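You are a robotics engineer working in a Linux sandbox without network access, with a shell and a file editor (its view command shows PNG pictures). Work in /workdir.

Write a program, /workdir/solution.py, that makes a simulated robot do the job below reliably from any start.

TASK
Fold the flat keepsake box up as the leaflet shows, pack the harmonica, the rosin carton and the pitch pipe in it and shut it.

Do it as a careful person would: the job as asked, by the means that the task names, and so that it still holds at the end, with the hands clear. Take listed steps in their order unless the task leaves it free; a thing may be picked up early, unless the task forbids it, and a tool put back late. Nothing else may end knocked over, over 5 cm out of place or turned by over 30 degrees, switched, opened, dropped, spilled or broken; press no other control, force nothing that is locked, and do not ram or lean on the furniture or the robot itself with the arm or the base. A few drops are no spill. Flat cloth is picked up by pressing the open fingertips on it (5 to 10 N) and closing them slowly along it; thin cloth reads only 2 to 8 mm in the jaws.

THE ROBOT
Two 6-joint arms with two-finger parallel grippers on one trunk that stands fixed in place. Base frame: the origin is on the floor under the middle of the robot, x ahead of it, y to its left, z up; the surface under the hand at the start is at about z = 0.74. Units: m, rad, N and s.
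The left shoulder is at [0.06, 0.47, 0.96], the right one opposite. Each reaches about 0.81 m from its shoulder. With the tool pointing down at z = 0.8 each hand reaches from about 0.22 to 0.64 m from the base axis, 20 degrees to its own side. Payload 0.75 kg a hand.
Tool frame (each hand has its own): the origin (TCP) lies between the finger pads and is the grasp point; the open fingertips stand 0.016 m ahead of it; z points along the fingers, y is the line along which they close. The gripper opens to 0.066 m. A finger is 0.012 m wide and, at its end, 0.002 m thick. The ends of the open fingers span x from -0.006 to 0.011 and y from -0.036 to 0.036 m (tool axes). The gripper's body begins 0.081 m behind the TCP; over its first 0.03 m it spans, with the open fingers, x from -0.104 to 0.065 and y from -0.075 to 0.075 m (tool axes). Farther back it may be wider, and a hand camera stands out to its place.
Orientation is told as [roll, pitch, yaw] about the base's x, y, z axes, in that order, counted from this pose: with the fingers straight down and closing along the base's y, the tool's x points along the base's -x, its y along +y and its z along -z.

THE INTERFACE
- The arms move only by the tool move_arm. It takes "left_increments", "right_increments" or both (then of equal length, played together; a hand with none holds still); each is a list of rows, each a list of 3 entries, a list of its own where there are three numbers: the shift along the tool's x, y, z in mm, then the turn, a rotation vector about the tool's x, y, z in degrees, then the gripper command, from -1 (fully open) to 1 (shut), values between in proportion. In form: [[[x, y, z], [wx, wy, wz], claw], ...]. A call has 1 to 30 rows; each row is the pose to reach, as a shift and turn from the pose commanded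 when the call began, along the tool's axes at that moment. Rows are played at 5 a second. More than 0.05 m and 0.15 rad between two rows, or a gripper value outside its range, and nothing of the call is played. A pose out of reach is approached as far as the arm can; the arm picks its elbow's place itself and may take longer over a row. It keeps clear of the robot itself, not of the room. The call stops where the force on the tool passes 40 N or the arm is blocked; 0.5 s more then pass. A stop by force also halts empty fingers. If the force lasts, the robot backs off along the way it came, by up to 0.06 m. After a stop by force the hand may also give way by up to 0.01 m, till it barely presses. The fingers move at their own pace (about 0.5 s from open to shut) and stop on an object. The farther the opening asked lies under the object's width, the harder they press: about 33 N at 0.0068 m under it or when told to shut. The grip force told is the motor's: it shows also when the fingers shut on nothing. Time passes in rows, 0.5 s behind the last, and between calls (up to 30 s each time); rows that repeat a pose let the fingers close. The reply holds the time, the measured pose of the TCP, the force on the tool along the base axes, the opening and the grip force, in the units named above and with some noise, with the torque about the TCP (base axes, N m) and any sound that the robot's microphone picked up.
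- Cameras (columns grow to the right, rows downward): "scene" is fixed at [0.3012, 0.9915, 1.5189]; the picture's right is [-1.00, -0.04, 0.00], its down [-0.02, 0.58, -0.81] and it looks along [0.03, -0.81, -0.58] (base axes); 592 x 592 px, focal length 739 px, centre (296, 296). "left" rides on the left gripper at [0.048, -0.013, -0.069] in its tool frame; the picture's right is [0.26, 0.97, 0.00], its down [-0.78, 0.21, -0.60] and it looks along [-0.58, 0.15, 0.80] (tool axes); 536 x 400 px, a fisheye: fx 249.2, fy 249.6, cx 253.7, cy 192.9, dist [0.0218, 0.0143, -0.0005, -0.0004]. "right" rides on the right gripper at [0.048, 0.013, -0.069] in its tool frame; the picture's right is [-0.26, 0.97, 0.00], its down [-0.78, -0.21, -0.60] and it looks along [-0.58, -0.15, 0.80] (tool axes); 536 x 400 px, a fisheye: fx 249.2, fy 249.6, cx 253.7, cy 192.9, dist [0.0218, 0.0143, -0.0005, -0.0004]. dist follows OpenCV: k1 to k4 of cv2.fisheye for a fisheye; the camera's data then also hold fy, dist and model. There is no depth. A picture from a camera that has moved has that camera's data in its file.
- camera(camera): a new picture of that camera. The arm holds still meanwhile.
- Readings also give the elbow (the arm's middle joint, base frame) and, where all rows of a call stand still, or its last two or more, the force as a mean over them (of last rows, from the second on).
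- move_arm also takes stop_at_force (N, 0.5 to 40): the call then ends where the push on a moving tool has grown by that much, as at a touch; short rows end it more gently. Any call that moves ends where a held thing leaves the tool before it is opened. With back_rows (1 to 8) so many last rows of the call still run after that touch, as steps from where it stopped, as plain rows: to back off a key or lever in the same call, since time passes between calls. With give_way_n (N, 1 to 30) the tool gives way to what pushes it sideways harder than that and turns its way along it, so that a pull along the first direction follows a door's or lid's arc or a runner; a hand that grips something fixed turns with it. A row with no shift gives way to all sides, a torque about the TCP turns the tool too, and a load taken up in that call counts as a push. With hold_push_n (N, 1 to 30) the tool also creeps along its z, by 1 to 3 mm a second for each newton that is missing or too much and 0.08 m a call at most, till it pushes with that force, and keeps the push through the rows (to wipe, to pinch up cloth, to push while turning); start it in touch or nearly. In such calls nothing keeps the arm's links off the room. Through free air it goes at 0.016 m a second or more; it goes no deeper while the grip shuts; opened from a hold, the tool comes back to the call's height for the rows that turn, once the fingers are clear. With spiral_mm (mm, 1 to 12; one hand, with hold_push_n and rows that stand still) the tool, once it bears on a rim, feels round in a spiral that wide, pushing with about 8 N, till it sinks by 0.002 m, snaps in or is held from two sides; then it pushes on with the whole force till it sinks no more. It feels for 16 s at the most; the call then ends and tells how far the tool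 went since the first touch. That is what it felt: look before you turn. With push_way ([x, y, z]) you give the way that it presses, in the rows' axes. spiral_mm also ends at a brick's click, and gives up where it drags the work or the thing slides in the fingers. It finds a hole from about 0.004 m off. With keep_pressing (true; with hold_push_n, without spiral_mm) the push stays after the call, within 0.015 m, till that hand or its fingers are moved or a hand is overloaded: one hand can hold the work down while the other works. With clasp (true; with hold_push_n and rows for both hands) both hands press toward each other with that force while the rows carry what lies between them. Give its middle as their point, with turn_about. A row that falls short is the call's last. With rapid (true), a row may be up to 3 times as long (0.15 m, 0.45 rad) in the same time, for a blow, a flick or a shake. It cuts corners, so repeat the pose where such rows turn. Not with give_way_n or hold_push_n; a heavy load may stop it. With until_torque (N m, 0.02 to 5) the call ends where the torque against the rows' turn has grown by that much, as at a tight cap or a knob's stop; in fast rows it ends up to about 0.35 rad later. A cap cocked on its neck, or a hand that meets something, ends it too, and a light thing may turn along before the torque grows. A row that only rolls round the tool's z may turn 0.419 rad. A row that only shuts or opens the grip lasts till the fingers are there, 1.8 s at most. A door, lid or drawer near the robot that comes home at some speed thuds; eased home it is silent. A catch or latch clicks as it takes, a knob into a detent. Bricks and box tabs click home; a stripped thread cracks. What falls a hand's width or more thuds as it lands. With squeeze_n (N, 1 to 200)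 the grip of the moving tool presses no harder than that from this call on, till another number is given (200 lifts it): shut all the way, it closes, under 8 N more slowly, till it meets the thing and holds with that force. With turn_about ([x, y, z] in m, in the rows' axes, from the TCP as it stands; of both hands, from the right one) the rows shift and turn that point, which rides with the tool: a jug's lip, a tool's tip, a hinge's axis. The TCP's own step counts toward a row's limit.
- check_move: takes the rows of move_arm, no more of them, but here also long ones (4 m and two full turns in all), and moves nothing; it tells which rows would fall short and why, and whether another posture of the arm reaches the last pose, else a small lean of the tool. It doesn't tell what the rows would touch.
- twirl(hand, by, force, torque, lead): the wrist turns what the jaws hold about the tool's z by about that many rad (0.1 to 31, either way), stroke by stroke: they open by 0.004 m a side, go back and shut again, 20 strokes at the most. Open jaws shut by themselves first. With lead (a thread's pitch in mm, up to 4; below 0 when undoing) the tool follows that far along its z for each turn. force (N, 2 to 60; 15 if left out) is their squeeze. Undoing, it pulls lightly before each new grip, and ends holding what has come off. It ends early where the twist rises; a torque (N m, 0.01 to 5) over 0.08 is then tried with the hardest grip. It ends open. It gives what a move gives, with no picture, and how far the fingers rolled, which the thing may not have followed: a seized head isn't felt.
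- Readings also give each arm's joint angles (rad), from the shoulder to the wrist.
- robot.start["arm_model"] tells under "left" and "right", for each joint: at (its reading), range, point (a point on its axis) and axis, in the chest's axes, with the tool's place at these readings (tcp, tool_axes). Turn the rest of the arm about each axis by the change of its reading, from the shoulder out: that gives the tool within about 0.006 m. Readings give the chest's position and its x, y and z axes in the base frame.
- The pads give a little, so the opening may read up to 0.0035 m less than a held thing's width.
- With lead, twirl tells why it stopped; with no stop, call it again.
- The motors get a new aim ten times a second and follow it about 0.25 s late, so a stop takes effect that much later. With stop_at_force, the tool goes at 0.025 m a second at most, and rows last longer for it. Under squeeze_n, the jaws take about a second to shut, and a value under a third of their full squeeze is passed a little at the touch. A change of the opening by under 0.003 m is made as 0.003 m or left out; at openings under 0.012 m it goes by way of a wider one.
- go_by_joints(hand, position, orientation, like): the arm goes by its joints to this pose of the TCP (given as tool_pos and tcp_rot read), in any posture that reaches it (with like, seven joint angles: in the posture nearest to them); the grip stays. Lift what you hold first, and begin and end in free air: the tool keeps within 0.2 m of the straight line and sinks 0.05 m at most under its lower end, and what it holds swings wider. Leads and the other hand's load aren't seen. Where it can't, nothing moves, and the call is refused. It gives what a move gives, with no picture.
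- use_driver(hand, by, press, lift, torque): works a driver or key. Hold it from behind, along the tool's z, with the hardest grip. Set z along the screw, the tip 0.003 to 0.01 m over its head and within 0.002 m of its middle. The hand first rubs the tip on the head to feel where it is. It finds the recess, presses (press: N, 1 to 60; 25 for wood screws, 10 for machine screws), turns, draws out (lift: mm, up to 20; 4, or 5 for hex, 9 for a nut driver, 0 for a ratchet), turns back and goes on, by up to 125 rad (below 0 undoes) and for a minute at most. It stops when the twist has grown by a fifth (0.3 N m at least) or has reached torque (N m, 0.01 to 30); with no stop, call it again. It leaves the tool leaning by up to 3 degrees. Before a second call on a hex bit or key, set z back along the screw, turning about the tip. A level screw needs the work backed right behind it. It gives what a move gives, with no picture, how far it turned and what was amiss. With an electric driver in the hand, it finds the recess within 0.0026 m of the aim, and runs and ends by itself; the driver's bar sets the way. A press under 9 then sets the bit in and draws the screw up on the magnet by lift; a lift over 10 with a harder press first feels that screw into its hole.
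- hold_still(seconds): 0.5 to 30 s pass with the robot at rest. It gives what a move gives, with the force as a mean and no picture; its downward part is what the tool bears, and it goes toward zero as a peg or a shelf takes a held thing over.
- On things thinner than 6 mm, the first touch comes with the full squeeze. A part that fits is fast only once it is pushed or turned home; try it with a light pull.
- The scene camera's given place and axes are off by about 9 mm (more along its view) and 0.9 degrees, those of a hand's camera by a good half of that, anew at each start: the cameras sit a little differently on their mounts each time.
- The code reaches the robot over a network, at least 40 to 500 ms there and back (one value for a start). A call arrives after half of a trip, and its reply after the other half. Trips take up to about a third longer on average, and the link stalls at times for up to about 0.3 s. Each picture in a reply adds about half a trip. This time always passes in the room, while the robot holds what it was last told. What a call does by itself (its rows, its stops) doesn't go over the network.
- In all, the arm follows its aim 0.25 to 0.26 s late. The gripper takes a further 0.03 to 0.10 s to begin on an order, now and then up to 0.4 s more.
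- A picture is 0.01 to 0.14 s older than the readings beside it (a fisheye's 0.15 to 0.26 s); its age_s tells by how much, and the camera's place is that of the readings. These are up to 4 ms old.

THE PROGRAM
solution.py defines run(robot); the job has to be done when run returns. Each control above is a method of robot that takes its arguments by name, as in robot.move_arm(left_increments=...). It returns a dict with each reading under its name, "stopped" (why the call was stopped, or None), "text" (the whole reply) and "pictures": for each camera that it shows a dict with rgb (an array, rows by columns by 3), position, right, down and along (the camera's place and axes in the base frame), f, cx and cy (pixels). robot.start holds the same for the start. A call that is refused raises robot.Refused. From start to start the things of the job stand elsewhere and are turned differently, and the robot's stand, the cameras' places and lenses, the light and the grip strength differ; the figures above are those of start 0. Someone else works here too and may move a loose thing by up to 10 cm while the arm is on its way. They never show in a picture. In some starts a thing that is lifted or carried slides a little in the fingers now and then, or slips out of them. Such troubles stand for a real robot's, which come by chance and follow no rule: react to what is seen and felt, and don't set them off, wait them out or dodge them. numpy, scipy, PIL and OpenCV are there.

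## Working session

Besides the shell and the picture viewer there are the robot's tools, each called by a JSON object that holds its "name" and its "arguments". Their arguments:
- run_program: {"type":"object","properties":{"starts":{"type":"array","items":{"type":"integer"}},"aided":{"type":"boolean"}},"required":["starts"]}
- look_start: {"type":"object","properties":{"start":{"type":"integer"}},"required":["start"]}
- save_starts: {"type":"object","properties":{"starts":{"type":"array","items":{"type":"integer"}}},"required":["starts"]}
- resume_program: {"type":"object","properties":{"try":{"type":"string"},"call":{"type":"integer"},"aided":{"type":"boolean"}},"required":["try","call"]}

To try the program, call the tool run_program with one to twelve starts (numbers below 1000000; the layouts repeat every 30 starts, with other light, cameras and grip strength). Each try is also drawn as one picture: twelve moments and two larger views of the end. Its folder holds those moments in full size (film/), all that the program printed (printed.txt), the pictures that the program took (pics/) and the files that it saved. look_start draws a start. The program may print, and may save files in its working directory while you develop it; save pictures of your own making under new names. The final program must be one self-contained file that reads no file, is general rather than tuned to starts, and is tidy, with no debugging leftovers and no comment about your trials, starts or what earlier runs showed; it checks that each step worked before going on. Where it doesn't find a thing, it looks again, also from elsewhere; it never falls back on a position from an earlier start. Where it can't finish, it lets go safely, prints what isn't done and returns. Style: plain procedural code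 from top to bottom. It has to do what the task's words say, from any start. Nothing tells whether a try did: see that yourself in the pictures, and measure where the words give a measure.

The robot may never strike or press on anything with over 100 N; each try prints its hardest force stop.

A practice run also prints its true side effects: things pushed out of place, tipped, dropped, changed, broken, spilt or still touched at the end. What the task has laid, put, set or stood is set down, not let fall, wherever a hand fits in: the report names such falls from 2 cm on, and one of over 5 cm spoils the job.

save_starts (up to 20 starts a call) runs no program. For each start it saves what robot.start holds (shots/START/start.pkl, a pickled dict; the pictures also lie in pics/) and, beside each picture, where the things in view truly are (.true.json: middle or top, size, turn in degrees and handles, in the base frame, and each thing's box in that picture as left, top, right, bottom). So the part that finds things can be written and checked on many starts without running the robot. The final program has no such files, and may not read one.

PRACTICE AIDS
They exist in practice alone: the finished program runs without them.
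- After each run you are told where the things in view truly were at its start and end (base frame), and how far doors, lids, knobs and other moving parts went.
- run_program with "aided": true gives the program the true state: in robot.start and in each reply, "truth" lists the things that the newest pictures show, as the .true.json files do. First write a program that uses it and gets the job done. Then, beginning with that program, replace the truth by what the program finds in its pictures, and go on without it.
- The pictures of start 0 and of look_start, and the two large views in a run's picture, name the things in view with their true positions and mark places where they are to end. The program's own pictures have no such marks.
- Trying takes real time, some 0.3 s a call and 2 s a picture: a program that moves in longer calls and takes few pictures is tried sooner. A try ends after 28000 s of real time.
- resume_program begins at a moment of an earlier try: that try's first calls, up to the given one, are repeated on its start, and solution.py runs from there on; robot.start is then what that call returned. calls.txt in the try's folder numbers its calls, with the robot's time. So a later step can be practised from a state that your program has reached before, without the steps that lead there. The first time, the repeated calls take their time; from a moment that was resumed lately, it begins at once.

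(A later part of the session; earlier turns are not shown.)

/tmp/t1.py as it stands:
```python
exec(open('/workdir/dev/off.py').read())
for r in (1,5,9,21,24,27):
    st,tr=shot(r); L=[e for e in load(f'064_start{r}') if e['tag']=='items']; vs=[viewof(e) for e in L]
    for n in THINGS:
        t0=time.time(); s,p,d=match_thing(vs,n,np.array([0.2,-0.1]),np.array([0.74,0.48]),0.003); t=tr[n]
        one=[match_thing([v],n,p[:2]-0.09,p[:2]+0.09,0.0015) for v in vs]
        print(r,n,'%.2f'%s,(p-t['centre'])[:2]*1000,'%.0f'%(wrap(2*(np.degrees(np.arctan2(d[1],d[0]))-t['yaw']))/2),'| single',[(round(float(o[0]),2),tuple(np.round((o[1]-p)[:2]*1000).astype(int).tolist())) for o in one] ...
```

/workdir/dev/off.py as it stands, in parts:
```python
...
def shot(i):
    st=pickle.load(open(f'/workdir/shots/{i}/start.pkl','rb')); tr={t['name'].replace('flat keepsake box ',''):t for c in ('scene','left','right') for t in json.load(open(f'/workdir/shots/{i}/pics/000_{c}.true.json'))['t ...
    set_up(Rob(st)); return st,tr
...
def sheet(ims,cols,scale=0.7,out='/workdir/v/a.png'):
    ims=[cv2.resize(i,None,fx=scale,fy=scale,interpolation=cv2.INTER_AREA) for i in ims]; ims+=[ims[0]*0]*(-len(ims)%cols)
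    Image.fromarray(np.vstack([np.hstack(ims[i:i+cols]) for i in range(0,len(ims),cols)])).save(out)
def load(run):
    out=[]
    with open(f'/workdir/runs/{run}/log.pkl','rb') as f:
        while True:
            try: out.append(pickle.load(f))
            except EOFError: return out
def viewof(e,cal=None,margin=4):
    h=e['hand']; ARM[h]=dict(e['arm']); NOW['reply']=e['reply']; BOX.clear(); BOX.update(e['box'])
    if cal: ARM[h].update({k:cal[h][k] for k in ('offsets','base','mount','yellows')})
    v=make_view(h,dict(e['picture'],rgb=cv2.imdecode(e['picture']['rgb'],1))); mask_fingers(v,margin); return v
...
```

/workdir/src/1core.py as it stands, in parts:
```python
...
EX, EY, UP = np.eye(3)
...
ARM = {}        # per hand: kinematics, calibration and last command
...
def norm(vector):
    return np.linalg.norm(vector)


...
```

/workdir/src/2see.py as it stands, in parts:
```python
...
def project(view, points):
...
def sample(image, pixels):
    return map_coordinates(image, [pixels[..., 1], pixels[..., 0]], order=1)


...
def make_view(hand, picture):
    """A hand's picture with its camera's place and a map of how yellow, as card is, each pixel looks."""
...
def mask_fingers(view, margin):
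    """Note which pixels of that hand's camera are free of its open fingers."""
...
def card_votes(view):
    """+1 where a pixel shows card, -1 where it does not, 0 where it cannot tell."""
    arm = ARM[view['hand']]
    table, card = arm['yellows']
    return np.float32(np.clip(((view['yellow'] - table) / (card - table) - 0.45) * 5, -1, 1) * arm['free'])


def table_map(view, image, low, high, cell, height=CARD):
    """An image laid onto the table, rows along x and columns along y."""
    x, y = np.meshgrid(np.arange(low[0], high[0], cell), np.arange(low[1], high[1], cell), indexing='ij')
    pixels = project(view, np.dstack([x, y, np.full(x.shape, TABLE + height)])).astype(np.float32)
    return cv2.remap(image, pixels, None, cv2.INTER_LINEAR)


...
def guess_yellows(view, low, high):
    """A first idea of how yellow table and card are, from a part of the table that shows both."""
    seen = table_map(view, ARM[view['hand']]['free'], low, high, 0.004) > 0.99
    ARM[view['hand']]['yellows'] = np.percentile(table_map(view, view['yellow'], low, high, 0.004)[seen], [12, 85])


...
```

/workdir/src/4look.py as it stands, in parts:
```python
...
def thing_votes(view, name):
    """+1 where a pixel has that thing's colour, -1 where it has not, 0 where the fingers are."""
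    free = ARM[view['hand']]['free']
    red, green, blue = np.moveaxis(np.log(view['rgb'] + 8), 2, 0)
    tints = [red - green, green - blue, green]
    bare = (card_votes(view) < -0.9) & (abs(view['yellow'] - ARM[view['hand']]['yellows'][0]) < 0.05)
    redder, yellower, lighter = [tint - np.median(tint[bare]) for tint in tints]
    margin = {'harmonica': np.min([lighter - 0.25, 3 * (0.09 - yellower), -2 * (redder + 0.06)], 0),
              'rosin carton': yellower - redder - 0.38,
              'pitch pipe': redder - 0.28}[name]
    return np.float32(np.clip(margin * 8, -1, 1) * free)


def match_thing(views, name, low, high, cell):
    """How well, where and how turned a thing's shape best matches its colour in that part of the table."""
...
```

```bash
cd /workdir; cat > /tmp/t2.py <<'E'
exec(open('/workdir/dev/off.py').read())
ims=[]
for r in (1,5,9,21,24,27):
    st,tr=shot(r); L=[e for e in load(f'064_start{r}') if e['tag']=='items']; vs=[viewof(e) for e in L]
    for n in THINGS:
        s,p,d=match_thing(vs,n,np.array([0.2,-0.1]),np.array([0.74,0.48]),0.003)
        v=max(vs,key=lambda v: match_thing([v],n,p[:2]-0.05,p[:2]+0.05,0.003)[0])
        a=table_map(v,v['rgb'],p[:2]-0.07,p[:2]+0.07,0.001,0.018)[:140,:140]; b=table_map(v,thing_votes(v,n),p[:2]-0.07,p[:2]+0.07,0.001,0.018)[:140,:140]
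        ims+=[np.uint8(np.clip(a,0,255)),np.uint8(np.dstack([b*127+128]*3))]
sheet(ims,12,0.9)
out=[]
for i in range(30):
    st,tr=shot(i); v=make_view('left',st['pictures']['left']); mask_fingers(v,14); guess_yellows(v,(0.2,-0.2),(0.55,0.4)); row_=[]
    for n in THINGS:
        s,p,d=match_thing([v],n,np.array([0.2,-0.1]),np.array([0.74,0.48]),0.003); c=np.array(tr[n]['centre']); vis=sample(ARM['left']['free'],project(v,c[None]))[0]
        row_.append('%.2f d%3.0f v%d'%(s,norm((p-c)[:2])*1000,vis))
    print(i,row_)
E
python3 /tmp/t2.py
```

```text
0 ['0.72 d 20 v1', '0.82 d 26 v1', '0.49 d 17 v1']
1 ['0.25 d 74 v0', '0.26 d209 v0', '0.21 d222 v0']
2 ['0.76 d 16 v1', '0.26 d169 v0', '0.22 d210 v0']
3 ['0.64 d 26 v1', '0.86 d  9 v1', '0.53 d 15 v1']
4 ['0.79 d 18 v1', '0.90 d 15 v1', '0.22 d231 v0']
5 ['0.31 d 13 v0', '0.73 d 11 v1', '0.22 d521 v0']
6 ['0.31 d508 v1', '0.63 d  2 v1', '0.30 d577 v0']
7 ['0.18 d408 v0', '0.16 d338 v0', '0.10 d424 v0']
8 ['0.25 d 31 v0', '0.26 d144 v0', '0.77 d 17 v1']
9 ['0.25 d290 v1', '0.39 d 15 v1', '0.56 d 11 v1']
10 ['0.27 d  9 v0', '0.86 d 19 v1', '0.21 d222 v0']
11 ['0.29 d378 v0', '0.88 d 11 v1', '0.61 d  8 v1']
12 ['0.53 d 32 v1', '0.83 d 20 v1', '0.21 d242 v0']
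13 ['0.81 d 14 v1', '0.26 d 43 v0', '0.53 d 23 v1']
14 ['0.75 d 18 v1', '0.33 d240 v0', '0.32 d256 v0']
15 ['0.68 d 22 v1', '0.85 d  8 v1', '0.47 d 17 v1']
16 ['0.25 d 69 v0', '0.76 d  4 v1', '0.21 d181 v0']
17 ['0.78 d  8 v1', '0.82 d  5 v1', '0.56 d  1 v1']
18 ['0.49 d315 v1', '0.86 d 15 v1', '0.60 d  9 v1']
19 ['0.70 d 29 v1', '0.26 d203 v0', '0.32 d 35 v0']
20 ['0.25 d161 v1', '0.26 d343 v0', '0.52 d 16 v1']
21 ['0.84 d 28 v1', '0.87 d 25 v1', '0.76 d 30 v1']
22 ['0.81 d 24 v1', '0.89 d 12 v1', '0.69 d 20 v1']
23 ['0.74 d 21 v1', '0.84 d 20 v1', '0.57 d 18 v1']
24 ['0.26 d347 v1', '0.77 d 14 v1', '0.71 d  3 v1']
25 ['0.76 d 20 v1', '0.47 d 18 v0', '0.21 d235 v0']
26 ['0.55 d198 v0', '0.85 d  3 v1', '0.68 d  4 v1']
27 ['0.48 d117 v0', '0.76 d 28 v1', '0.56 d 21 v1']
28 ['0.83 d 20 v1', '0.69 d 20 v1', '0.37 d 16 v0']
29 ['0.72 d 23 v1', '0.62 d 18 v1', '0.64 d 19 v1']
```

View /workdir/v/a.png

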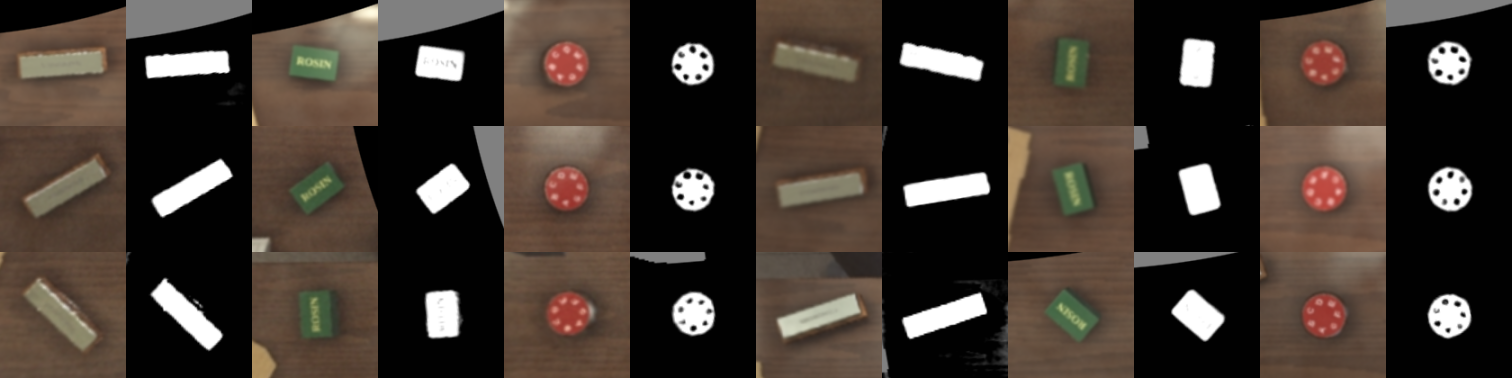

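```bash
cd /workdir; sed -i 's/    return np.float32(np.clip(margin \* 8, -1, 1) \* free)/    return cv2.morphologyEx(np.float32(np.clip(margin * 8, -1, 1)), cv2.MORPH_CLOSE, np.ones((9, 9) if name == '"'pitch pipe'"' else (3, 3))) * free/' src/4look.py; cat > /tmp/t3.py <<'E'
exec(open('/workdir/dev/off.py').read())
ims=[]
for i in (6,9,18,20,24,26,27,12):
    st,tr=shot(i); v=make_view('left',st['pictures']['left']); mask_fingers(v,14); guess_yellows(v,(0.2,-0.2),(0.55,0.4)); n='harmonica'
    s,p,d=match_thing([v],n,np.array([0.2,-0.1]),np.array([0.74,0.48]),0.003); c=np.array(tr[n]['centre'])
    a=np.uint8(np.clip(v['rgb'],0,255)).copy(); b=np.uint8(np.dstack([thing_votes(v,n)*127+128]*3)).copy()
    for q,col in ((c,(0,255,0)),(p+0.018*UP,(255,0,0))): cv2.circle(b,tuple(np.int32(project(v,q[None])[0]).tolist()),6,col,2)
    ims+=[a,b]
sheet(ims,4,0.62)
E
python3 /tmp/t3.py
```

```text
(no output)
```

View /workdir/v/a.png

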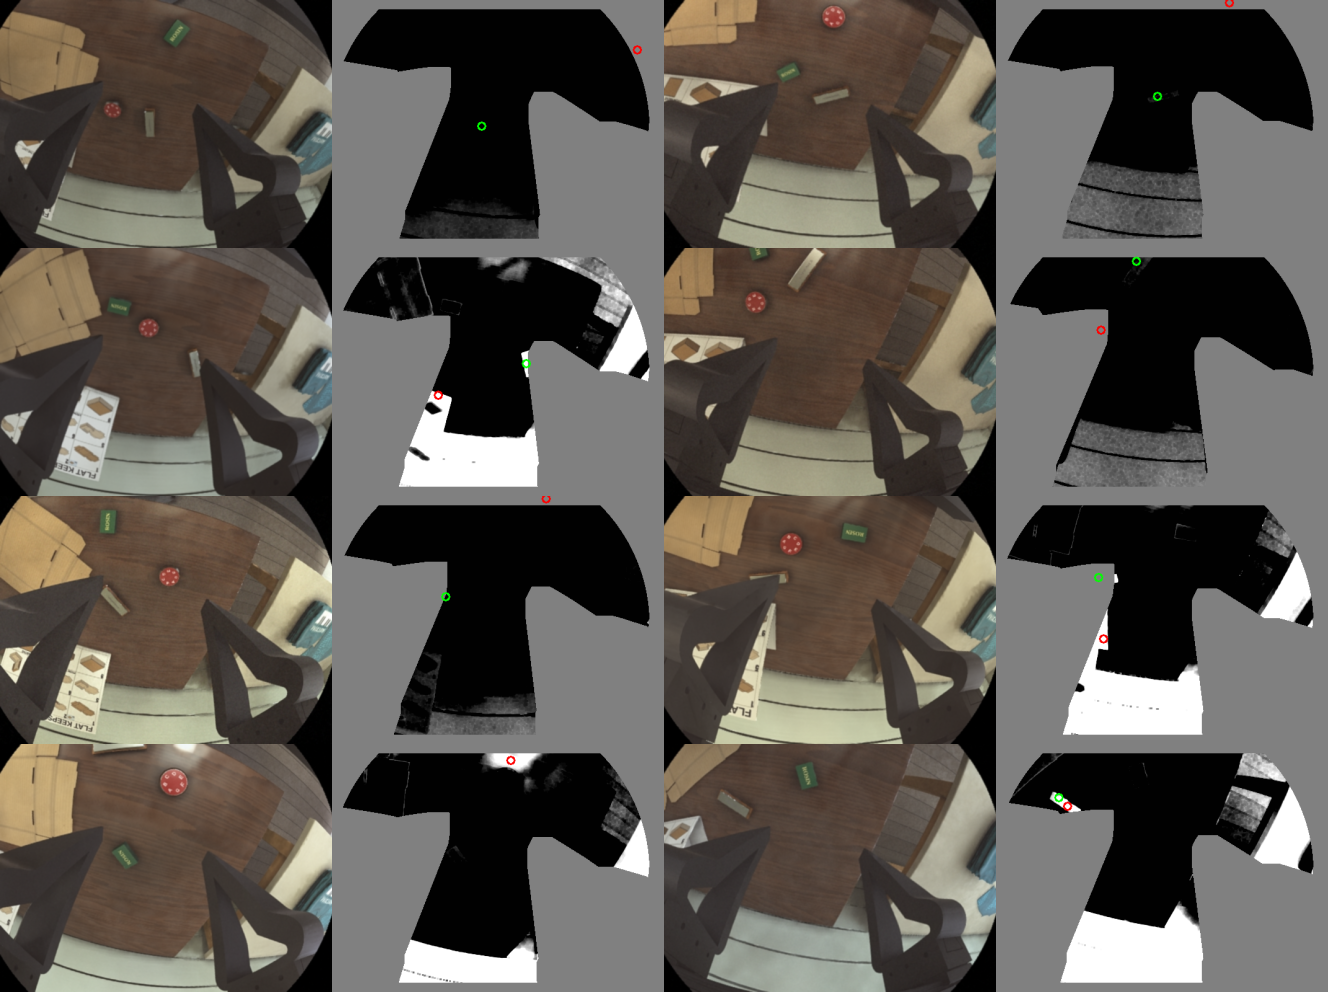

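```bash
cd /workdir; python3 - <<'E'
s=open('src/4look.py').read()
a=s.index("    red, green, blue = np.moveaxis"); b=s.index("    margin = {")
s=s[:a]+'''    red, green, blue = np.moveaxis(np.log(view['rgb'] + 8), 2, 0)
    bare = table_map(view, card_votes(view), (0.25, -0.1), (0.55, 0.35), 0.005) < -0.9
    redder, yellower, lighter = [tint - np.median(table_map(view, tint, (0.25, -0.1), (0.55, 0.35), 0.005)[bare])
                                 for tint in (red - green, green - blue, green)]
'''+s[b:]
s=s.replace('''    return cv2.morphologyEx(np.float32(np.clip(margin * 8, -1, 1)), cv2.MORPH_CLOSE, np.ones((9, 9) if name == 'pitch pipe' else (3, 3))) * free''','''    lettering = np.ones((9, 9) if name == 'pitch pipe' else (3, 3))
    return cv2.morphologyEx(np.float32(np.clip(margin * 8, -1, 1)), cv2.MORPH_CLOSE, lettering) * free''')
open('src/4look.py','w').write(s)
E
python3 /tmp/t2.py; python3 /tmp/t1.py | cut -c1-60
```

```text
0 ['0.75 d 20 v1', '0.83 d 26 v1', '0.60 d 19 v1']
1 ['0.25 d 74 v0', '0.26 d209 v0', '0.24 d 36 v0']
2 ['0.76 d 16 v1', '0.26 d169 v0', '0.22 d210 v0']
3 ['0.71 d 26 v1', '0.88 d  9 v1', '0.62 d 15 v1']
4 ['0.79 d 15 v1', '0.90 d 15 v1', '0.22 d231 v0']
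5 ['0.49 d 10 v0', '0.87 d 11 v1', '0.22 d521 v0']
6 ['0.75 d 11 v1', '0.89 d  2 v1', '0.32 d 10 v0']
7 ['0.18 d408 v0', '0.16 d338 v0', '0.11 d312 v0']
8 ['0.24 d 31 v0', '0.36 d 27 v0', '0.78 d 16 v1']
9 ['0.73 d 12 v1', '0.69 d 18 v1', '0.55 d  8 v1']
10 ['0.28 d 12 v0', '0.87 d 19 v1', '0.21 d222 v0']
11 ['0.32 d370 v0', '0.89 d 11 v1', '0.69 d  8 v1']
12 ['0.57 d 28 v1', '0.86 d 20 v1', '0.21 d242 v0']
13 ['0.81 d 14 v1', '0.26 d 43 v0', '0.64 d 23 v1']
14 ['0.77 d 18 v1', '0.33 d240 v0', '0.32 d256 v0']
15 ['0.71 d 22 v1', '0.85 d  8 v1', '0.59 d 17 v1']
16 ['0.24 d 69 v0', '0.76 d  4 v1', '0.21 d181 v0']
17 ['0.79 d  8 v1', '0.84 d  5 v1', '0.68 d  1 v1']
18 ['0.49 d315 v1', '0.86 d 15 v1', '0.73 d  9 v1']
19 ['0.72 d 29 v1', '0.26 d203 v0', '0.37 d 35 v0']
20 ['0.56 d 13 v1', '0.26 d343 v0', '0.51 d 18 v1']
21 ['0.84 d 28 v1', '0.87 d 25 v1', '0.85 d 30 v1']
22 ['0.83 d 24 v1', '0.89 d 12 v1', '0.81 d 20 v1']
23 ['0.77 d 18 v1', '0.86 d 20 v1', '0.68 d 18 v1']
24 ['0.47 d426 v1', '0.89 d 14 v1', '0.73 d  3 v1']
25 ['0.79 d 20 v1', '0.49 d 18 v0', '0.21 d235 v0']
26 ['0.54 d198 v0', '0.87 d  3 v1', '0.76 d  4 v1']
27 ['0.50 d117 v0', '0.78 d 28 v1', '0.66 d 21 v1']
28 ['0.84 d 20 v1', '0.69 d 20 v1', '0.45 d 16 v0']
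29 ['0.74 d 23 v1', '0.64 d 18 v1', '0.73 d 19 v1']
1 harmonica 0.78 [-8.  9.] 0 | single [(0.8, (2, 0)), (0.8, 
1 rosin carton 0.88 [-8.  4.] 2 | single [(0.89, (0, 2)), (0
1 pitch pipe 0.52 [-11.   6.] 41 | single [(0.73, (0, 0)), (
5 harmonica 0.81 [1. 2.] 0 | single [(0.82, (-2, 0)), (0.82,
5 rosin carton 0.89 [1. 0.] 0 | single [(0.89, (0, 2)), (0.1
5 pitch pipe 0.69 [1. 0.] 9 | single [(0.75, (0, 0)), (0.0, 
9 harmonica 0.80 [ 9. -5.] -1 | single [(0.78, (-3, 5)), (0.
9 rosin carton 0.88 [ 7. -4.] -1 | single [(0.67, (0, 3)), (
9 pitch pipe 0.71 [ 7. -1.] 17 | single [(0.72, (0, 0)), (0.
21 harmonica 0.82 [ 9. -6.] -1 | single [(0.25, (3, -3)), (0
21 rosin carton 0.87 [ 8. -6.] -1 | single [(0.38, (-9, 5)),
21 pitch pipe 0.71 [ 9. -5.] -65 | single [(0.78, (0, 2)), (
24 harmonica 0.74 [ 1. 11.] -1 | single [(0.2, (-90, 55)), (
24 rosin carton 0.84 [3. 4.] 3 | single [(0.88, (-2, -2)), (
24 pitch pipe 0.75 [2. 7.] -35 | single [(0.74, (-1, -3)), (
27 harmonica 0.80 [-6.  1.] 0 | single [(0.8, (0, 2)), (0.0,
27 rosin carton 0.86 [-4.  2.] -1 | single [(0.81, (2, 0)), 
27 pitch pipe 0.73 [-6.  1.] 21 | single [(0.78, (0, 0)), (0
```

```bash
cd /workdir; ls runs/052_start19 runs/064_start1; for r in 045 046 047 048 049 050 051 052 053 054 055 056 057 058; do echo "== $r: $(tail -1 runs/${r}_start19/calls.txt | cut -c1-60)"; done; grep -l "0.0927" runs/*/solution.py runs/*/*.py 2>/dev/null | sort -u
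```

```text
runs/052_start19:
calls.txt
ck_left.pkl
ck_lifted.pkl
ck_raised.pkl
ck_wing2.pkl
film
film.png
log.pkl
pics
printed.txt
solution.py

runs/064_start1:
calls.txt
ck_cal.pkl
film
film.png
log.pkl
pics
printed.txt
solution.py
== 045: 506 776.3 s camera
== 046: 518 796.1 s camera
== 047: 529 808.1 s camera
== 048: 517 790.0 s camera
== 049: 520 794.6 s camera
== 050: 906 1353.2 s camera
== 051: 907 1353.5 s camera
== 052: 1051 1575.0 s camera
== 053: 1040 1561.6 s move_arm
== 054: 1089 1633.5 s camera
== 055: 1122 1685.6 s camera
== 056: 1141 1709.7 s camera
== 057: 982 1477.1 s camera
== 058: 1089 1629.6 s camera
```

```bash
cd /workdir; for r in 048 049 050; do echo "== $r"; awk '/^def run\(robot\)/,0' runs/${r}_start19/solution.py | cut -c1-420; grep -A8 "^def latch" runs/${r}_start19/solution.py | cut -c1-420; done; tail -22 runs/049_start19/printed.txt | cut -c1-200
```

```text
== 048
def run(robot):
    resume(robot,'043_start19','pinned')
    snap('scene'); roll('left'); ck('rolled'); h='right'
    def st(tag):
        print(tag,' '.join('%.1f'%ang(k) for k in('front wall','wall top','inner wall','left side')),'tip',(tippos(h)-[0.315,-0.16+0.0967,0.7415])*1000,'w%.1f f%.0f'%(width('left')*1000,ff('left')),S['last'][h+'_ft_force'])
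    B,th=frame(); st('r')
    go(h,tippos(h)+[0,0,0.008],step=0.003); go(h,B(0,-0.08,0.12))
    R=rot('x',50)@down(np.array([0,1.,0])); P=B(0.05,0.0967+0.008,0.056)
    travel(h,P+[0,-0.12,0.03],R,1); go(h,P+[0,0,0.012],free=True); settle(h,1); snap('scene'); st('above')
    go(h,P,step=0.004); st('on'); stay('left',1,3,(0,0,-9),squeeze_n=15); st('loose')
    for N in (8,14,20,26,32,38):
        play({h:[(P-R@TIP,R,1,-EZ*N)]*3}); st('N%d'%N)
    snap('scene'); snap('left'); ck('pressed')
    stay('left',claw(0.05),3); st('open'); go(h,tippos(h)+[0,0,0.008],step=0.003); st('up'); go(h,tippos(h)+[0,-0.06,0.02]); st('off'); go('left',tippos('left')+[0,0,0.06]); snap('left'); st('end')
== 049
def run(robot):
    resume(robot,'048_start19','rolled'); h='right'; snap('left')
    def st(tag):
        print(tag,' '.join('%.1f'%ang(k) for k in('front wall','wall top','inner wall','left side')),'tip',(tippos(h)-[0.315,-0.16+0.0967,0.7415])*1000,'w%.1f f%.0f'%(width('left')*1000,ff('left')),S['last'][h+'_ft_force'])
    B,th=frame()
    go(h,tippos(h)+[0,0,0.008],step=0.003); go(h,B(0,-0.08,0.12))
    R=rot('x',18)@rot('y',22)@down(np.array([1.,0,0])); P=B(0.06,0.0967-0.004,0.056)
    travel(h,P+[0.03,-0.09,0.04],R,1); go(h,P+[0,0,0.012],free=True); settle(h,1); snap('scene'); st('above')
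    go(h,P,step=0.004); st('on'); stay('left',claw(0.014),2,(0,0,-9)); stay('left',1,4,(0,0,-9),squeeze_n=7); st('loose')
    for N in (8,14,20,26,32,38):
        play({h:[(P-R@TIP,R,1,-EZ*N)]*3}); st('N%d'%N)
    snap('scene'); snap('left'); ck('pressed')
    stay('left',claw(0.05),3); st('open'); go(h,tippos(h)+[0,0,0.008],step=0.003); st('up'); go(h,tippos(h)+[0.02,-0.06,0.02]); st('off'); go('left',tippos('left')+[0,0,0.06]); snap('left'); st('end'); ck('clicked')
== 050
def run(robot):
    resume(robot,'049_start19','clicked'); h='right'
    go('left',[0.33,0.15,0.95]); snap(h)
    shift(h,(0.385,-0.10),0,v=-0.02); snap('scene')
    pump(h,(-0.087,-0.235),(-1,0),1,0.0425,97,'right lid wing',amax=168); ck('wing1')
    pump(h,(0,-0.330),(0,-1),-1,0.042,100,'lid flap',amax=168); ck('flap'); snap('scene')
    shift(h,(0.385,-0.10),-20,v=-0.02); snap('scene')
    pump(h,(0.087,-0.235),(1,0),-1,0.0425,97,'left lid wing',amax=168,tmax=44); ck('wing2')
    snap('scene'); dump()
above 90.5 59.9 119.6 87.9 tip [64.4 -7.6 65.9] w8.4 f24 [-7.0, -13.2, 5.0]
on 90.5 60.1 119.4 87.9 tip [62.8 -7.  54.9] w8.4 f23 [3.1, -5.2, 5.4]
loose 90.5 59.1 120.3 87.9 tip [61.9 -6.4 53. ] w8.4 f13 [2.7, -4.1, 4.1]
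N8 90.5 59.7 119.7 88.0 tip [61.9 -6.4 52.8] w8.4 f14 [-7.2, -12.5, 5.2]
N14 90.5 60.2 119.3 88.0 tip [62.  -6.5 52.8] w8.4 f13 [-1.7, -7.3, 10.5]
N20 90.5 60.7 118.8 88.0 tip [62.  -6.5 52.8] w8.4 f14 [9.3, 1.9, 16.8]
N26 90.4 61.8 117.8 88.0 tip [62.1 -6.7 52.8] w8.4 f13 [7.6, 2.1, 23.3]
N32 90.4 65.4 114.4 88.1 tip [62.1 -7.  52.5] w8.6 f14 [-0.6, -4.9, 28.7]
N38 90.3 77.0 103.4 88.7 tip [62.  -7.8 51.6] w8.8 f15 [6.6, 2.6, 33.2]
CHECKPOINT pressed 515
open 90.5 88.0 92.5 89.1 tip [62.2 -8.2 50.4] w50.4 f0 [4.9, 2.8, 31.2]
up 89.4 87.7 91.5 89.2 tip [58.1 -5.6 54.3] w50.4 f0 [10.6, 8.3, -6.7]
off 89.4 87.7 91.5 89.2 tip [ 71.7 -58.1  73.1] w50.4 f0 [12.1, 9.5, -5.7]
end 89.4 87.7 91.5 89.2 tip [ 71.1 -58.4  73. ] w50.4 f0 [11.9, 8.5, -5.8]
CHECKPOINT clicked 520
```

```bash
cd /workdir; for r in 062; do echo "== $r"; awk '/^def run\(robot\)/,0' runs/${r}_start19/solution.py | cut -c1-420;  cat runs/${r}_start19/printed.txt | cut -c1-170; done; cat runs/063_start19/printed.txt | cut -c1-170
```

```text
== 062
def run(robot):
    resume(robot,'060_start19','placed'); h='right'; t0=time.time(); T=lambda s: print('TIME',s,int(time.time()-t0),S['robot'].n,S['last']['clock'])
    go(h,[0.40,-0.13,0.93])
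    rimpin(); snap('left'); pushup(21); pose=shutposes()[0]; play({h:path(h,[pose(T) for T in np.arange(120,24,-4)])}); snap('scene'); print('rest',lidst()); liftoff('left'); snap('left'); ck('standing'); T('standing')
    pack('harmonica',0.036,0,0.027,20); pack('rosin carton',-0.025,-0.04,0.034,8); pack('pitch pipe',-0.022,0.032,0.054,15); ck('packed'); T('packed')
    rimpin(); snap('left')
    for Ts in np.array_split(np.arange(28,121.1,3),3): play({h:path(h,[pose(T) for T in Ts])},True); print('push %.0f'%Ts[-1],lidst())
    shut4(); snap('scene'); snap('left')
    liftoff(h); snap(h); print('off',lidst()); S['robot'].hold_still(seconds=10); snap(h); snap('scene'); print('off',lidst()); T('end')
    dump()
push 54 bw=52 lid=2 flap=93 lw=56 rw=60 be=96 ls=90 wt=87 [0.356, -0.048, 0.742] -165.0 0
push 87 bw=81 lid=7 flap=93 lw=56 rw=60 be=96 ls=90 wt=87 [0.356, -0.048, 0.742] -165.0 0
push 120 bw=91 lid=28 flap=93 lw=56 rw=60 be=96 ls=90 wt=87 [0.356, -0.048, 0.742] -165.0 0
rest bw=37 lid=8 flap=93 lw=56 rw=60 be=96 ls=90 wt=87 [0.356, -0.048, 0.741] -165.0 0
CHECKPOINT standing 981
TIME standing 53 981 1485.3
harmonica [(1, 1), (1, -1), (-1, 1), (-1, -1)] -1 1
held 0.0264 18.0
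carried 0.0264 [0.393, -0.034, 0.83]
put [37.7  5.4 12. ] -74.0 0
rosin carton [(1, 1), (1, -1), (-1, 1), (-1, -1)] -1 1
held 0.0334 5.9
carried 0.0334 [0.344, -0.096, 0.83]
put [-23.5 -41.3  12. ] -75.0 0
pitch pipe [(1, 1), (1, -1), (-1, 1), (-1, -1)] -1 1
held 0.0528 13.1
carried 0.0528 [0.328, -0.015, 0.827]
put [-20.   37.4  11. ] 78.0 0
CHECKPOINT packed 1021
TIME packed 131 1021 1564.5
push 58 bw=52 lid=10 flap=93 lw=56 rw=60 be=96 ls=90 wt=87 [0.356, -0.048, 0.741] -165.0 0
push 91 bw=79 lid=16 flap=93 lw=56 rw=60 be=96 ls=90 wt=87 [0.356, -0.048, 0.741] -165.0 0
push 121 bw=91 lid=29 flap=93 lw=56 rw=60 be=96 ls=90 wt=87 [0.356, -0.048, 0.741] -165.0 0
open bw=91 lid=29 flap=93 lw=56 rw=60 be=96 ls=90 wt=87 [0.356, -0.048, 0.741] -165.0 0 [ 0.7 -0.7  0.2] [0.7 0.3 3.1]
CHECKPOINT up 1034
near bw=91 lid=29 flap=93 lw=58 rw=60 be=96 ls=90 wt=87 [0.355, -0.046, 0.741] -166.0 0 [ 5.1  3.  -4.8] [-2.   0.9 -0.1]
in bw=91 lid=28 flap=93 lw=98 rw=83 be=96 ls=90 wt=87 [0.359, -0.042, 0.742] -166.0 0 [ 0.3  2.3 -1.6] [-0.   1.8  2.3]
in bw=91 lid=28 flap=93 lw=115 rw=90 be=96 ls=90 wt=87 [0.363, -0.041, 0.741] -166.0 0 [ 6.3  4.7 -1.1] [-2.9  0.8  1.1]
T128 bw=91 lid=34 flap=92 lw=119 rw=104 be=96 ls=90 wt=87 [0.362, -0.043, 0.741] -166.0 0 [ 2.3  2.7 -0.3] [ 2.2 -0.5  0.5]
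T136 bw=91 lid=42 flap=92 lw=115 rw=105 be=96 ls=90 wt=87 [0.363, -0.043, 0.741] -166.0 0 [ 5.2  3.3 -1.4] [ 3.9 -1.6  1.5]
T144 bw=91 lid=50 flap=92 lw=113 rw=105 be=96 ls=90 wt=87 [0.364, -0.043, 0.742] -166.0 0 [ 5.1  7.4 -4.4] [ 4.4 -1.5  2.5]
T152 bw=91 lid=58 flap=92 lw=112 rw=105 be=96 ls=90 wt=87 [0.365, -0.044, 0.743] -167.0 1 [ 5.2 10.  -6.2] [ 3.8 -1.4  3. ]
out bw=91 lid=61 flap=92 lw=88 rw=87 be=96 ls=90 wt=87 [0.35, -0.054, 0.741] -168.0 0 [-15.1 -16.3   5.4] [ 4.8 -3.1 -2.9]
off bw=91 lid=61 flap=92 lw=88 rw=87 be=96 ls=90 wt=87 [0.35, -0.054, 0.741] -168.0 0 [-1.3 -3.4  1.5] [ 0.3 -0.2 -0.4]
CHECKPOINT entered 1053
closed bw=91 lid=61 flap=92 lw=88 rw=87 be=96 ls=90 wt=87 [0.35, -0.054, 0.741] -168.0 0 [-6.1 -1.1 -4.3] [ 0.2 -1.4  0.5]
T155 bw=91 lid=63 flap=92 lw=88 rw=87 be=96 ls=90 wt=87 [0.35, -0.053, 0.741] -168.0 0 [-6.2 -1.  -4.1] [-1.7  2.3  0.7]
T160 bw=91 lid=68 flap=92 lw=88 rw=87 be=96 ls=90 wt=87 [0.35, -0.052, 0.741] -168.0 0 [-6.3 -0.9 -3.8] [0.8 2.5 0.2]
T165 bw=91 lid=72 flap=92 lw=88 rw=87 be=96 ls=90 wt=87 [0.35, -0.052, 0.741] -168.0 0 [-6.5 -0.8 -3.9] [ 0.1 -0.8  1.7]
T170 bw=91 lid=76 flap=92 lw=88 rw=88 be=96 ls=90 wt=87 [0.35, -0.051, 0.741] -168.0 0 [-6.6 -0.7 -3.8] [1.4 0.8 4.9]
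CHECKPOINT down 1060
3 bw=91 lid=76 flap=92 lw=88 rw=88 be=96 ls=90 wt=87 [0.351, -0.051, 0.741] -168.0 0
6 bw=90 lid=76 flap=92 lw=88 rw=88 be=96 ls=90 wt=87 [0.351, -0.051, 0.741] -168.0 0
10 bw=90 lid=76 flap=92 lw=88 rw=88 be=96 ls=90 wt=87 [0.351, -0.051, 0.741] -168.0 0
15 bw=89 lid=78 flap=90 lw=88 rw=88 be=96 ls=90 wt=87 [0.351, -0.051, 0.741] -168.0 0
STOPPED stopped in row 2 (right hand): the force on the tool passed its limit at 40 N (the reading [1.8, 0.9, 0.4]
home bw=91 lid=76 flap=92 lw=88 rw=88 be=96 ls=90 wt=88 [0.357, -0.04, 0.741] -169.0 0 [-6.6 -0.5 -2.5] [0. 0. 0.]
bw=91 lid=76 flap=92 lw=88 rw=88 be=96 ls=90 wt=88 [0.357, -0.04, 0.741] -169.0 0
off bw=90 lid=76 flap=92 lw=88 rw=88 be=96 ls=90 wt=88 [0.357, -0.04, 0.741] -169.0 0
off bw=90 lid=76 flap=92 lw=88 rw=88 be=96 ls=90 wt=88 [0.357, -0.04, 0.741] -169.0 0
TIME end 255 1075 1631.4
ready bw=91 lid=61 flap=92 lw=88 rw=87 be=96 ls=90 wt=87 [0.35, -0.055, 0.741] -169.0 0 [-6.3  2.7 -1.2] [-0.4  0.9 -0.2]
163 bw=91 lid=71 flap=92 lw=88 rw=87 be=96 ls=90 wt=87 [0.351, -0.054, 0.741] -169.0 0 [-1.8 -2.   0.8] [-0.1 -0.2  0.5]
tucked bw=91 lid=71 flap=110 lw=88 rw=87 be=96 ls=90 wt=87 [0.351, -0.054, 0.741] -169.0 0
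170 bw=91 lid=78 flap=124 lw=88 rw=88 be=96 ls=90 wt=87 [0.351, -0.055, 0.741] -169.0 0 [ 0.3  1.9 -2.4] [1.5 0.8 2.9]
away bw=91 lid=78 flap=96 lw=88 rw=88 be=96 ls=90 wt=87 [0.351, -0.055, 0.741] -169.0 0
179 bw=91 lid=88 flap=94 lw=88 rw=88 be=96 ls=90 wt=87 [0.351, -0.055, 0.741] -169.0 0 [-1.1  1.  -0.6] [0.1 0.1 0.5]
5 bw=91 lid=88 flap=94 lw=88 rw=88 be=96 ls=90 wt=87 [0.351, -0.055, 0.741] -169.0 0 [ 0.3 -0.   0.8]
10 bw=91 lid=89 flap=94 lw=88 rw=88 be=96 ls=90 wt=87 [0.351, -0.055, 0.741] -169.0 0 [ 0.3 -0.   0.8]
off bw=91 lid=89 flap=94 lw=88 rw=88 be=96 ls=90 wt=87 [0.351, -0.055, 0.741] -169.0 0
off bw=91 lid=89 flap=94 lw=88 rw=88 be=96 ls=90 wt=87 [0.351, -0.055, 0.741] -169.0 0
```

```bash
cd /workdir; grep -h -i "ODD" runs/*/printed.txt runs/*/notes.txt 2>/dev/null | cut -c1-160 | sed 's/[0-9.-]\+/N/g' | sort | uniq -c | sort -rn | head -12; python3 - <<'E'
import pickle
S,n=pickle.load(open('/workdir/runs/049_start19/ck_clicked.pkl','rb')); print(S['last']['text']); print(S['last'].keys())
for k,v in S['tr'].items():
    if k in('wall top','inner wall','front wall','flat keepsake box'): print(v)
E
head -30 runs/049_start19/printed.txt | cut -c1-200; cat runs/048_start19/printed.txt | cut -c1-190
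```

```text
    240    ODD N ["left joints allow a turn about the tool's z of: [N, N]"] [[N, N, N], [N, N, N]]
    188    ODD N ["right joints allow a turn about the tool's z of: [N, N]"] [[N, N, N], [N, N, N]]
      4    ODD N ['left hand out of reach, approached as far as the arm can: row N (row N: the arm is stretched; short by N m and N rad)', "left joints allow a t
      1    ODD N ['left hand out of reach, approached as far as the arm can: row N (row N: the arm is stretched; short by N m and N rad)', "left joints allow a tu
      1    ODD N ['left hand out of reach, approached as far as the arm can: row N (row N: the arm is stretched; short by N m and N rad)', "left joints allow a 
clock: 794.3
left_tool_pos: [0.3069, -0.0753, 0.8458]
left_tcp_rot: [0.103, -0.489, -0.092]
left_ft_force: [0.5, -2.2, -5.9]
left_wrist_torque: [-0.16, -0.12, -0.12]
left_grip_width: 0.0504
left_finger_force: 0.1
left_joint angles: [1.304, 0.983, 0.0, 0.773, -0.508, 1.339, 1.344]
left_elbow: [0.1348, 0.1973, 1.0772]
right_tool_pos: [0.3912, -0.1325, 0.8239]
right_tcp_rot: [-0.395, 0.234, -1.564]
right_ft_force: [11.9, 8.5, -5.8]
right_wrist_torque: [0.2, -0.21, -0.18]
right_grip_width: 0.0
right_finger_force: 19.2
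right_joint angles: [0.627, 0.712, 0.0, 1.363, 0.426, 1.299, 1.979]
right_elbow: [0.2549, -0.329, 1.1479]
left joints allow a turn about the tool's z of: [4.363, -1.571]
chest position: [-0.0001, -0.0001, 0.9599]
chest axes: [[1.0, 0.0, 0.0], [0.0, 1.0, 0.0], [0.0, 0.0, 1.0]]
stops so far: 3, the hardest at 40 N
dict_keys(['stopped', 'text', 'clock', 'left_tool_pos', 'left_tcp_rot', 'left_ft_force', 'left_wrist_torque', 'left_grip_width', 'left_finger_force', 'left_joint angles', 'left_elbow', 'right_tool_pos', 'right_tcp_rot', 'right_ft_force', 'right_wrist_torque', 'right_grip_width', 'right_finger_force', 'right_joint angles', 'right_elbow', "left joints allow a turn about the tool's z of", 'chest position', 'chest axes', 'stops so far', 'truth', 'pictures'])
above 90.5 59.9 119.6 87.9 tip [64.4 -7.6 65.9] w8.4 f24 [-7.0, -13.2, 5.0]
on 90.5 60.1 119.4 87.9 tip [62.8 -7.  54.9] w8.4 f23 [3.1, -5.2, 5.4]
loose 90.5 59.1 120.3 87.9 tip [61.9 -6.4 53. ] w8.4 f13 [2.7, -4.1, 4.1]
N8 90.5 59.7 119.7 88.0 tip [61.9 -6.4 52.8] w8.4 f14 [-7.2, -12.5, 5.2]
N14 90.5 60.2 119.3 88.0 tip [62.  -6.5 52.8] w8.4 f13 [-1.7, -7.3, 10.5]
N20 90.5 60.7 118.8 88.0 tip [62.  -6.5 52.8] w8.4 f14 [9.3, 1.9, 16.8]
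N26 90.4 61.8 117.8 88.0 tip [62.1 -6.7 52.8] w8.4 f13 [7.6, 2.1, 23.3]
N32 90.4 65.4 114.4 88.1 tip [62.1 -7.  52.5] w8.6 f14 [-0.6, -4.9, 28.7]
N38 90.3 77.0 103.4 88.7 tip [62.  -7.8 51.6] w8.8 f15 [6.6, 2.6, 33.2]
CHECKPOINT pressed 515
open 90.5 88.0 92.5 89.1 tip [62.2 -8.2 50.4] w50.4 f0 [4.9, 2.8, 31.2]
up 89.4 87.7 91.5 89.2 tip [58.1 -5.6 54.3] w50.4 f0 [10.6, 8.3, -6.7]
off 89.4 87.7 91.5 89.2 tip [ 71.7 -58.1  73.1] w50.4 f0 [12.1, 9.5, -5.7]
end 89.4 87.7 91.5 89.2 tip [ 71.1 -58.4  73. ] w50.4 f0 [11.9, 8.5, -5.8]
CHECKPOINT clicked 520
90 114: 89 11 102 ears 90 90 sides 81 err [-1.3 -0.2  0.6] w48 f1 [-4.9, 8.7, 5.8] [0.315, -0.16, 0.741]
90 132: 91 12 106 ears 91 91 sides 82 err [-1.2 -3.2  6.6] w40 f2 [-2.2, 6.0, 13.0] [0.315, -0.16, 0.741]
90 150: 89 19 112 ears 90 90 sides 83 err [-1.4 -5.1 10. ] w33 f16 [-4.4, 9.7, 15.1] [0.315, -0.16, 0.741]
90 168: 89 27 114 ears 90 90 sides 85 err [-1.5 -7.7 11.2] w27 f30 [-2.1, 5.6, 14.6] [0.315, -0.16, 0.741]
90 180: 90 38 117 ears 90 90 sides 86 err [-1.9 -7.7 11.1] w20 f28 [-1.8, 2.4, 11.9] [0.315, -0.16, 0.741]
fw=91 iw=122 lbe=79 lfe=90 ls=88 rfe=90 rs=88 wt=56 | [0.315, -0.16, 0.741] -179.0 0 0.0084
CHECKPOINT rolled 496
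r 90.6 56.4 122.4 87.5 tip [   3.4 -126.     2.4] w8.4 f24 [0.8, 1.1, 19.3]
above 90.5 59.8 119.7 87.9 tip [58.5  4.2 67.1] w8.2 f24 [11.2, 1.5, -6.6]
on 90.5 59.9 119.5 87.9 tip [57.2  7.1 59.4] w8.2 f24 [6.0, -3.6, 4.2]
loose 90.5 60.0 119.5 87.9 tip [57.2  7.4 59.3] w8.2 f24 [6.6, -3.6, 4.5]
N8 90.5 60.0 119.4 87.9 tip [55.7  6.7 58. ] w8.2 f23 [8.2, -0.3, 5.2]
N14 90.5 60.1 119.4 87.9 tip [54.7  5.1 55.8] w8.2 f23 [10.2, 0.3, 4.7]
N20 90.5 60.1 119.3 88.0 tip [53.5  3.3 51.9] w8.2 f23 [10.1, -1.1, 10.7]
N26 90.5 60.3 119.2 88.0 tip [53.1  3.  52. ] w8.2 f23 [10.2, 1.6, 14.5]
N32 90.5 60.7 118.8 88.0 tip [52.6  2.4 51.9] w8.2 f23 [10.2, 1.9, 19.0]
N38 90.5 62.3 117.3 88.0 tip [52.2  1.6 51.9] w8.2 f23 [9.9, 1.8, 24.1]
CHECKPOINT pressed 512
open 90.5 71.6 76.1 88.4 tip [52.   0.9 50.6] w50.0 f0 [9.7, 1.3, 24.4]
up 86.9 53.0 89.0 87.3 tip [45.3  3.  55.8] w50.0 f0 [11.7, 8.1, -11.2]
off 59.0 37.7 71.4 85.6 tip [ 30.7 -47.9  74.2] w49.8 f0 [7.5, 6.0, -7.6]
end 51.9 37.7 70.4 84.8 tip [ 30.  -48.3  74.1] w49.8 f0 [7.5, 5.7, -8.9]Traceback (most recent call last):
  File "<stdin>", line 3, in <module>
KeyError: 'tr'
```

```bash
cd /workdir; python3 - <<'E'
import pickle
S,n=pickle.load(open('/workdir/runs/049_start19/ck_clicked.pkl','rb'))
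for v in S['last']['truth']:
    if any(k in v['name'] for k in('wall top','inner wall','front wall')) or v['name']=='flat keepsake box': print(v)
E
grep -il "click\|sound\|heard" runs/*/printed.txt runs/*/calls.txt | head; grep -h "ODD" runs/*/printed.txt | head -3; ls runs/049_start19/film | head -20
```

```text
{'name': 'flat keepsake box', 'centre': [0.317, -0.159, 0.742], 'size': [0.183, 0.193, 0.003], 'yaw': -178.0, 'tilt': 0, 'foot_top_z': [0.74, 0.743]}
{'name': 'flat keepsake box wall top', 'centre': [0.313, -0.066, 0.793], 'moves': 'turns', 'axis': [1.0, 0.04, 0.0], 'pivot': [0.313, -0.062, 0.792], 'now': 87.7, 'shut_open': [90.0, 0.0]}
{'name': 'flat keepsake box inner wall', 'centre': [0.314, -0.069, 0.768], 'handles': [[0.314, -0.07, 0.751]], 'moves': 'turns', 'axis': [1.0, 0.04, 0.0], 'pivot': [0.314, -0.069, 0.793], 'now': 91.5, 'shut_open': [90.0, 0.0]}
{'name': 'flat keepsake box front wall', 'centre': [0.313, -0.062, 0.767], 'moves': 'turns', 'axis': [1.0, 0.04, 0.0], 'pivot': [0.313, -0.063, 0.741], 'now': 89.4, 'shut_open': [90.0, 0.0]}
runs/049_start19/printed.txt
   ODD 1 ["left joints allow a turn about the tool's z of: [3.665, -2.443]"] [[8.8, -5.7, 1.5], [0.8, 1.2, 1.5]]
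   ODD 2 ["right joints allow a turn about the tool's z of: [4.014, -1.92]"] [[7.2, -3.7, 2.1], [1.6, 1.9, 2.9]]
   ODD 3 ["right joints allow a turn about the tool's z of: [4.014, -1.92]"] [[7.2, -4.6, 1.3], [6.8, 7.4, -2.0]]
00_731s.png
01_731s.png
02_771s.png
03_771s.png
04_771s.png
05_775s.png
06_775s.png
07_788s.png
08_788s.png
09_788s.png
10_795s.png
11_795s.png
```

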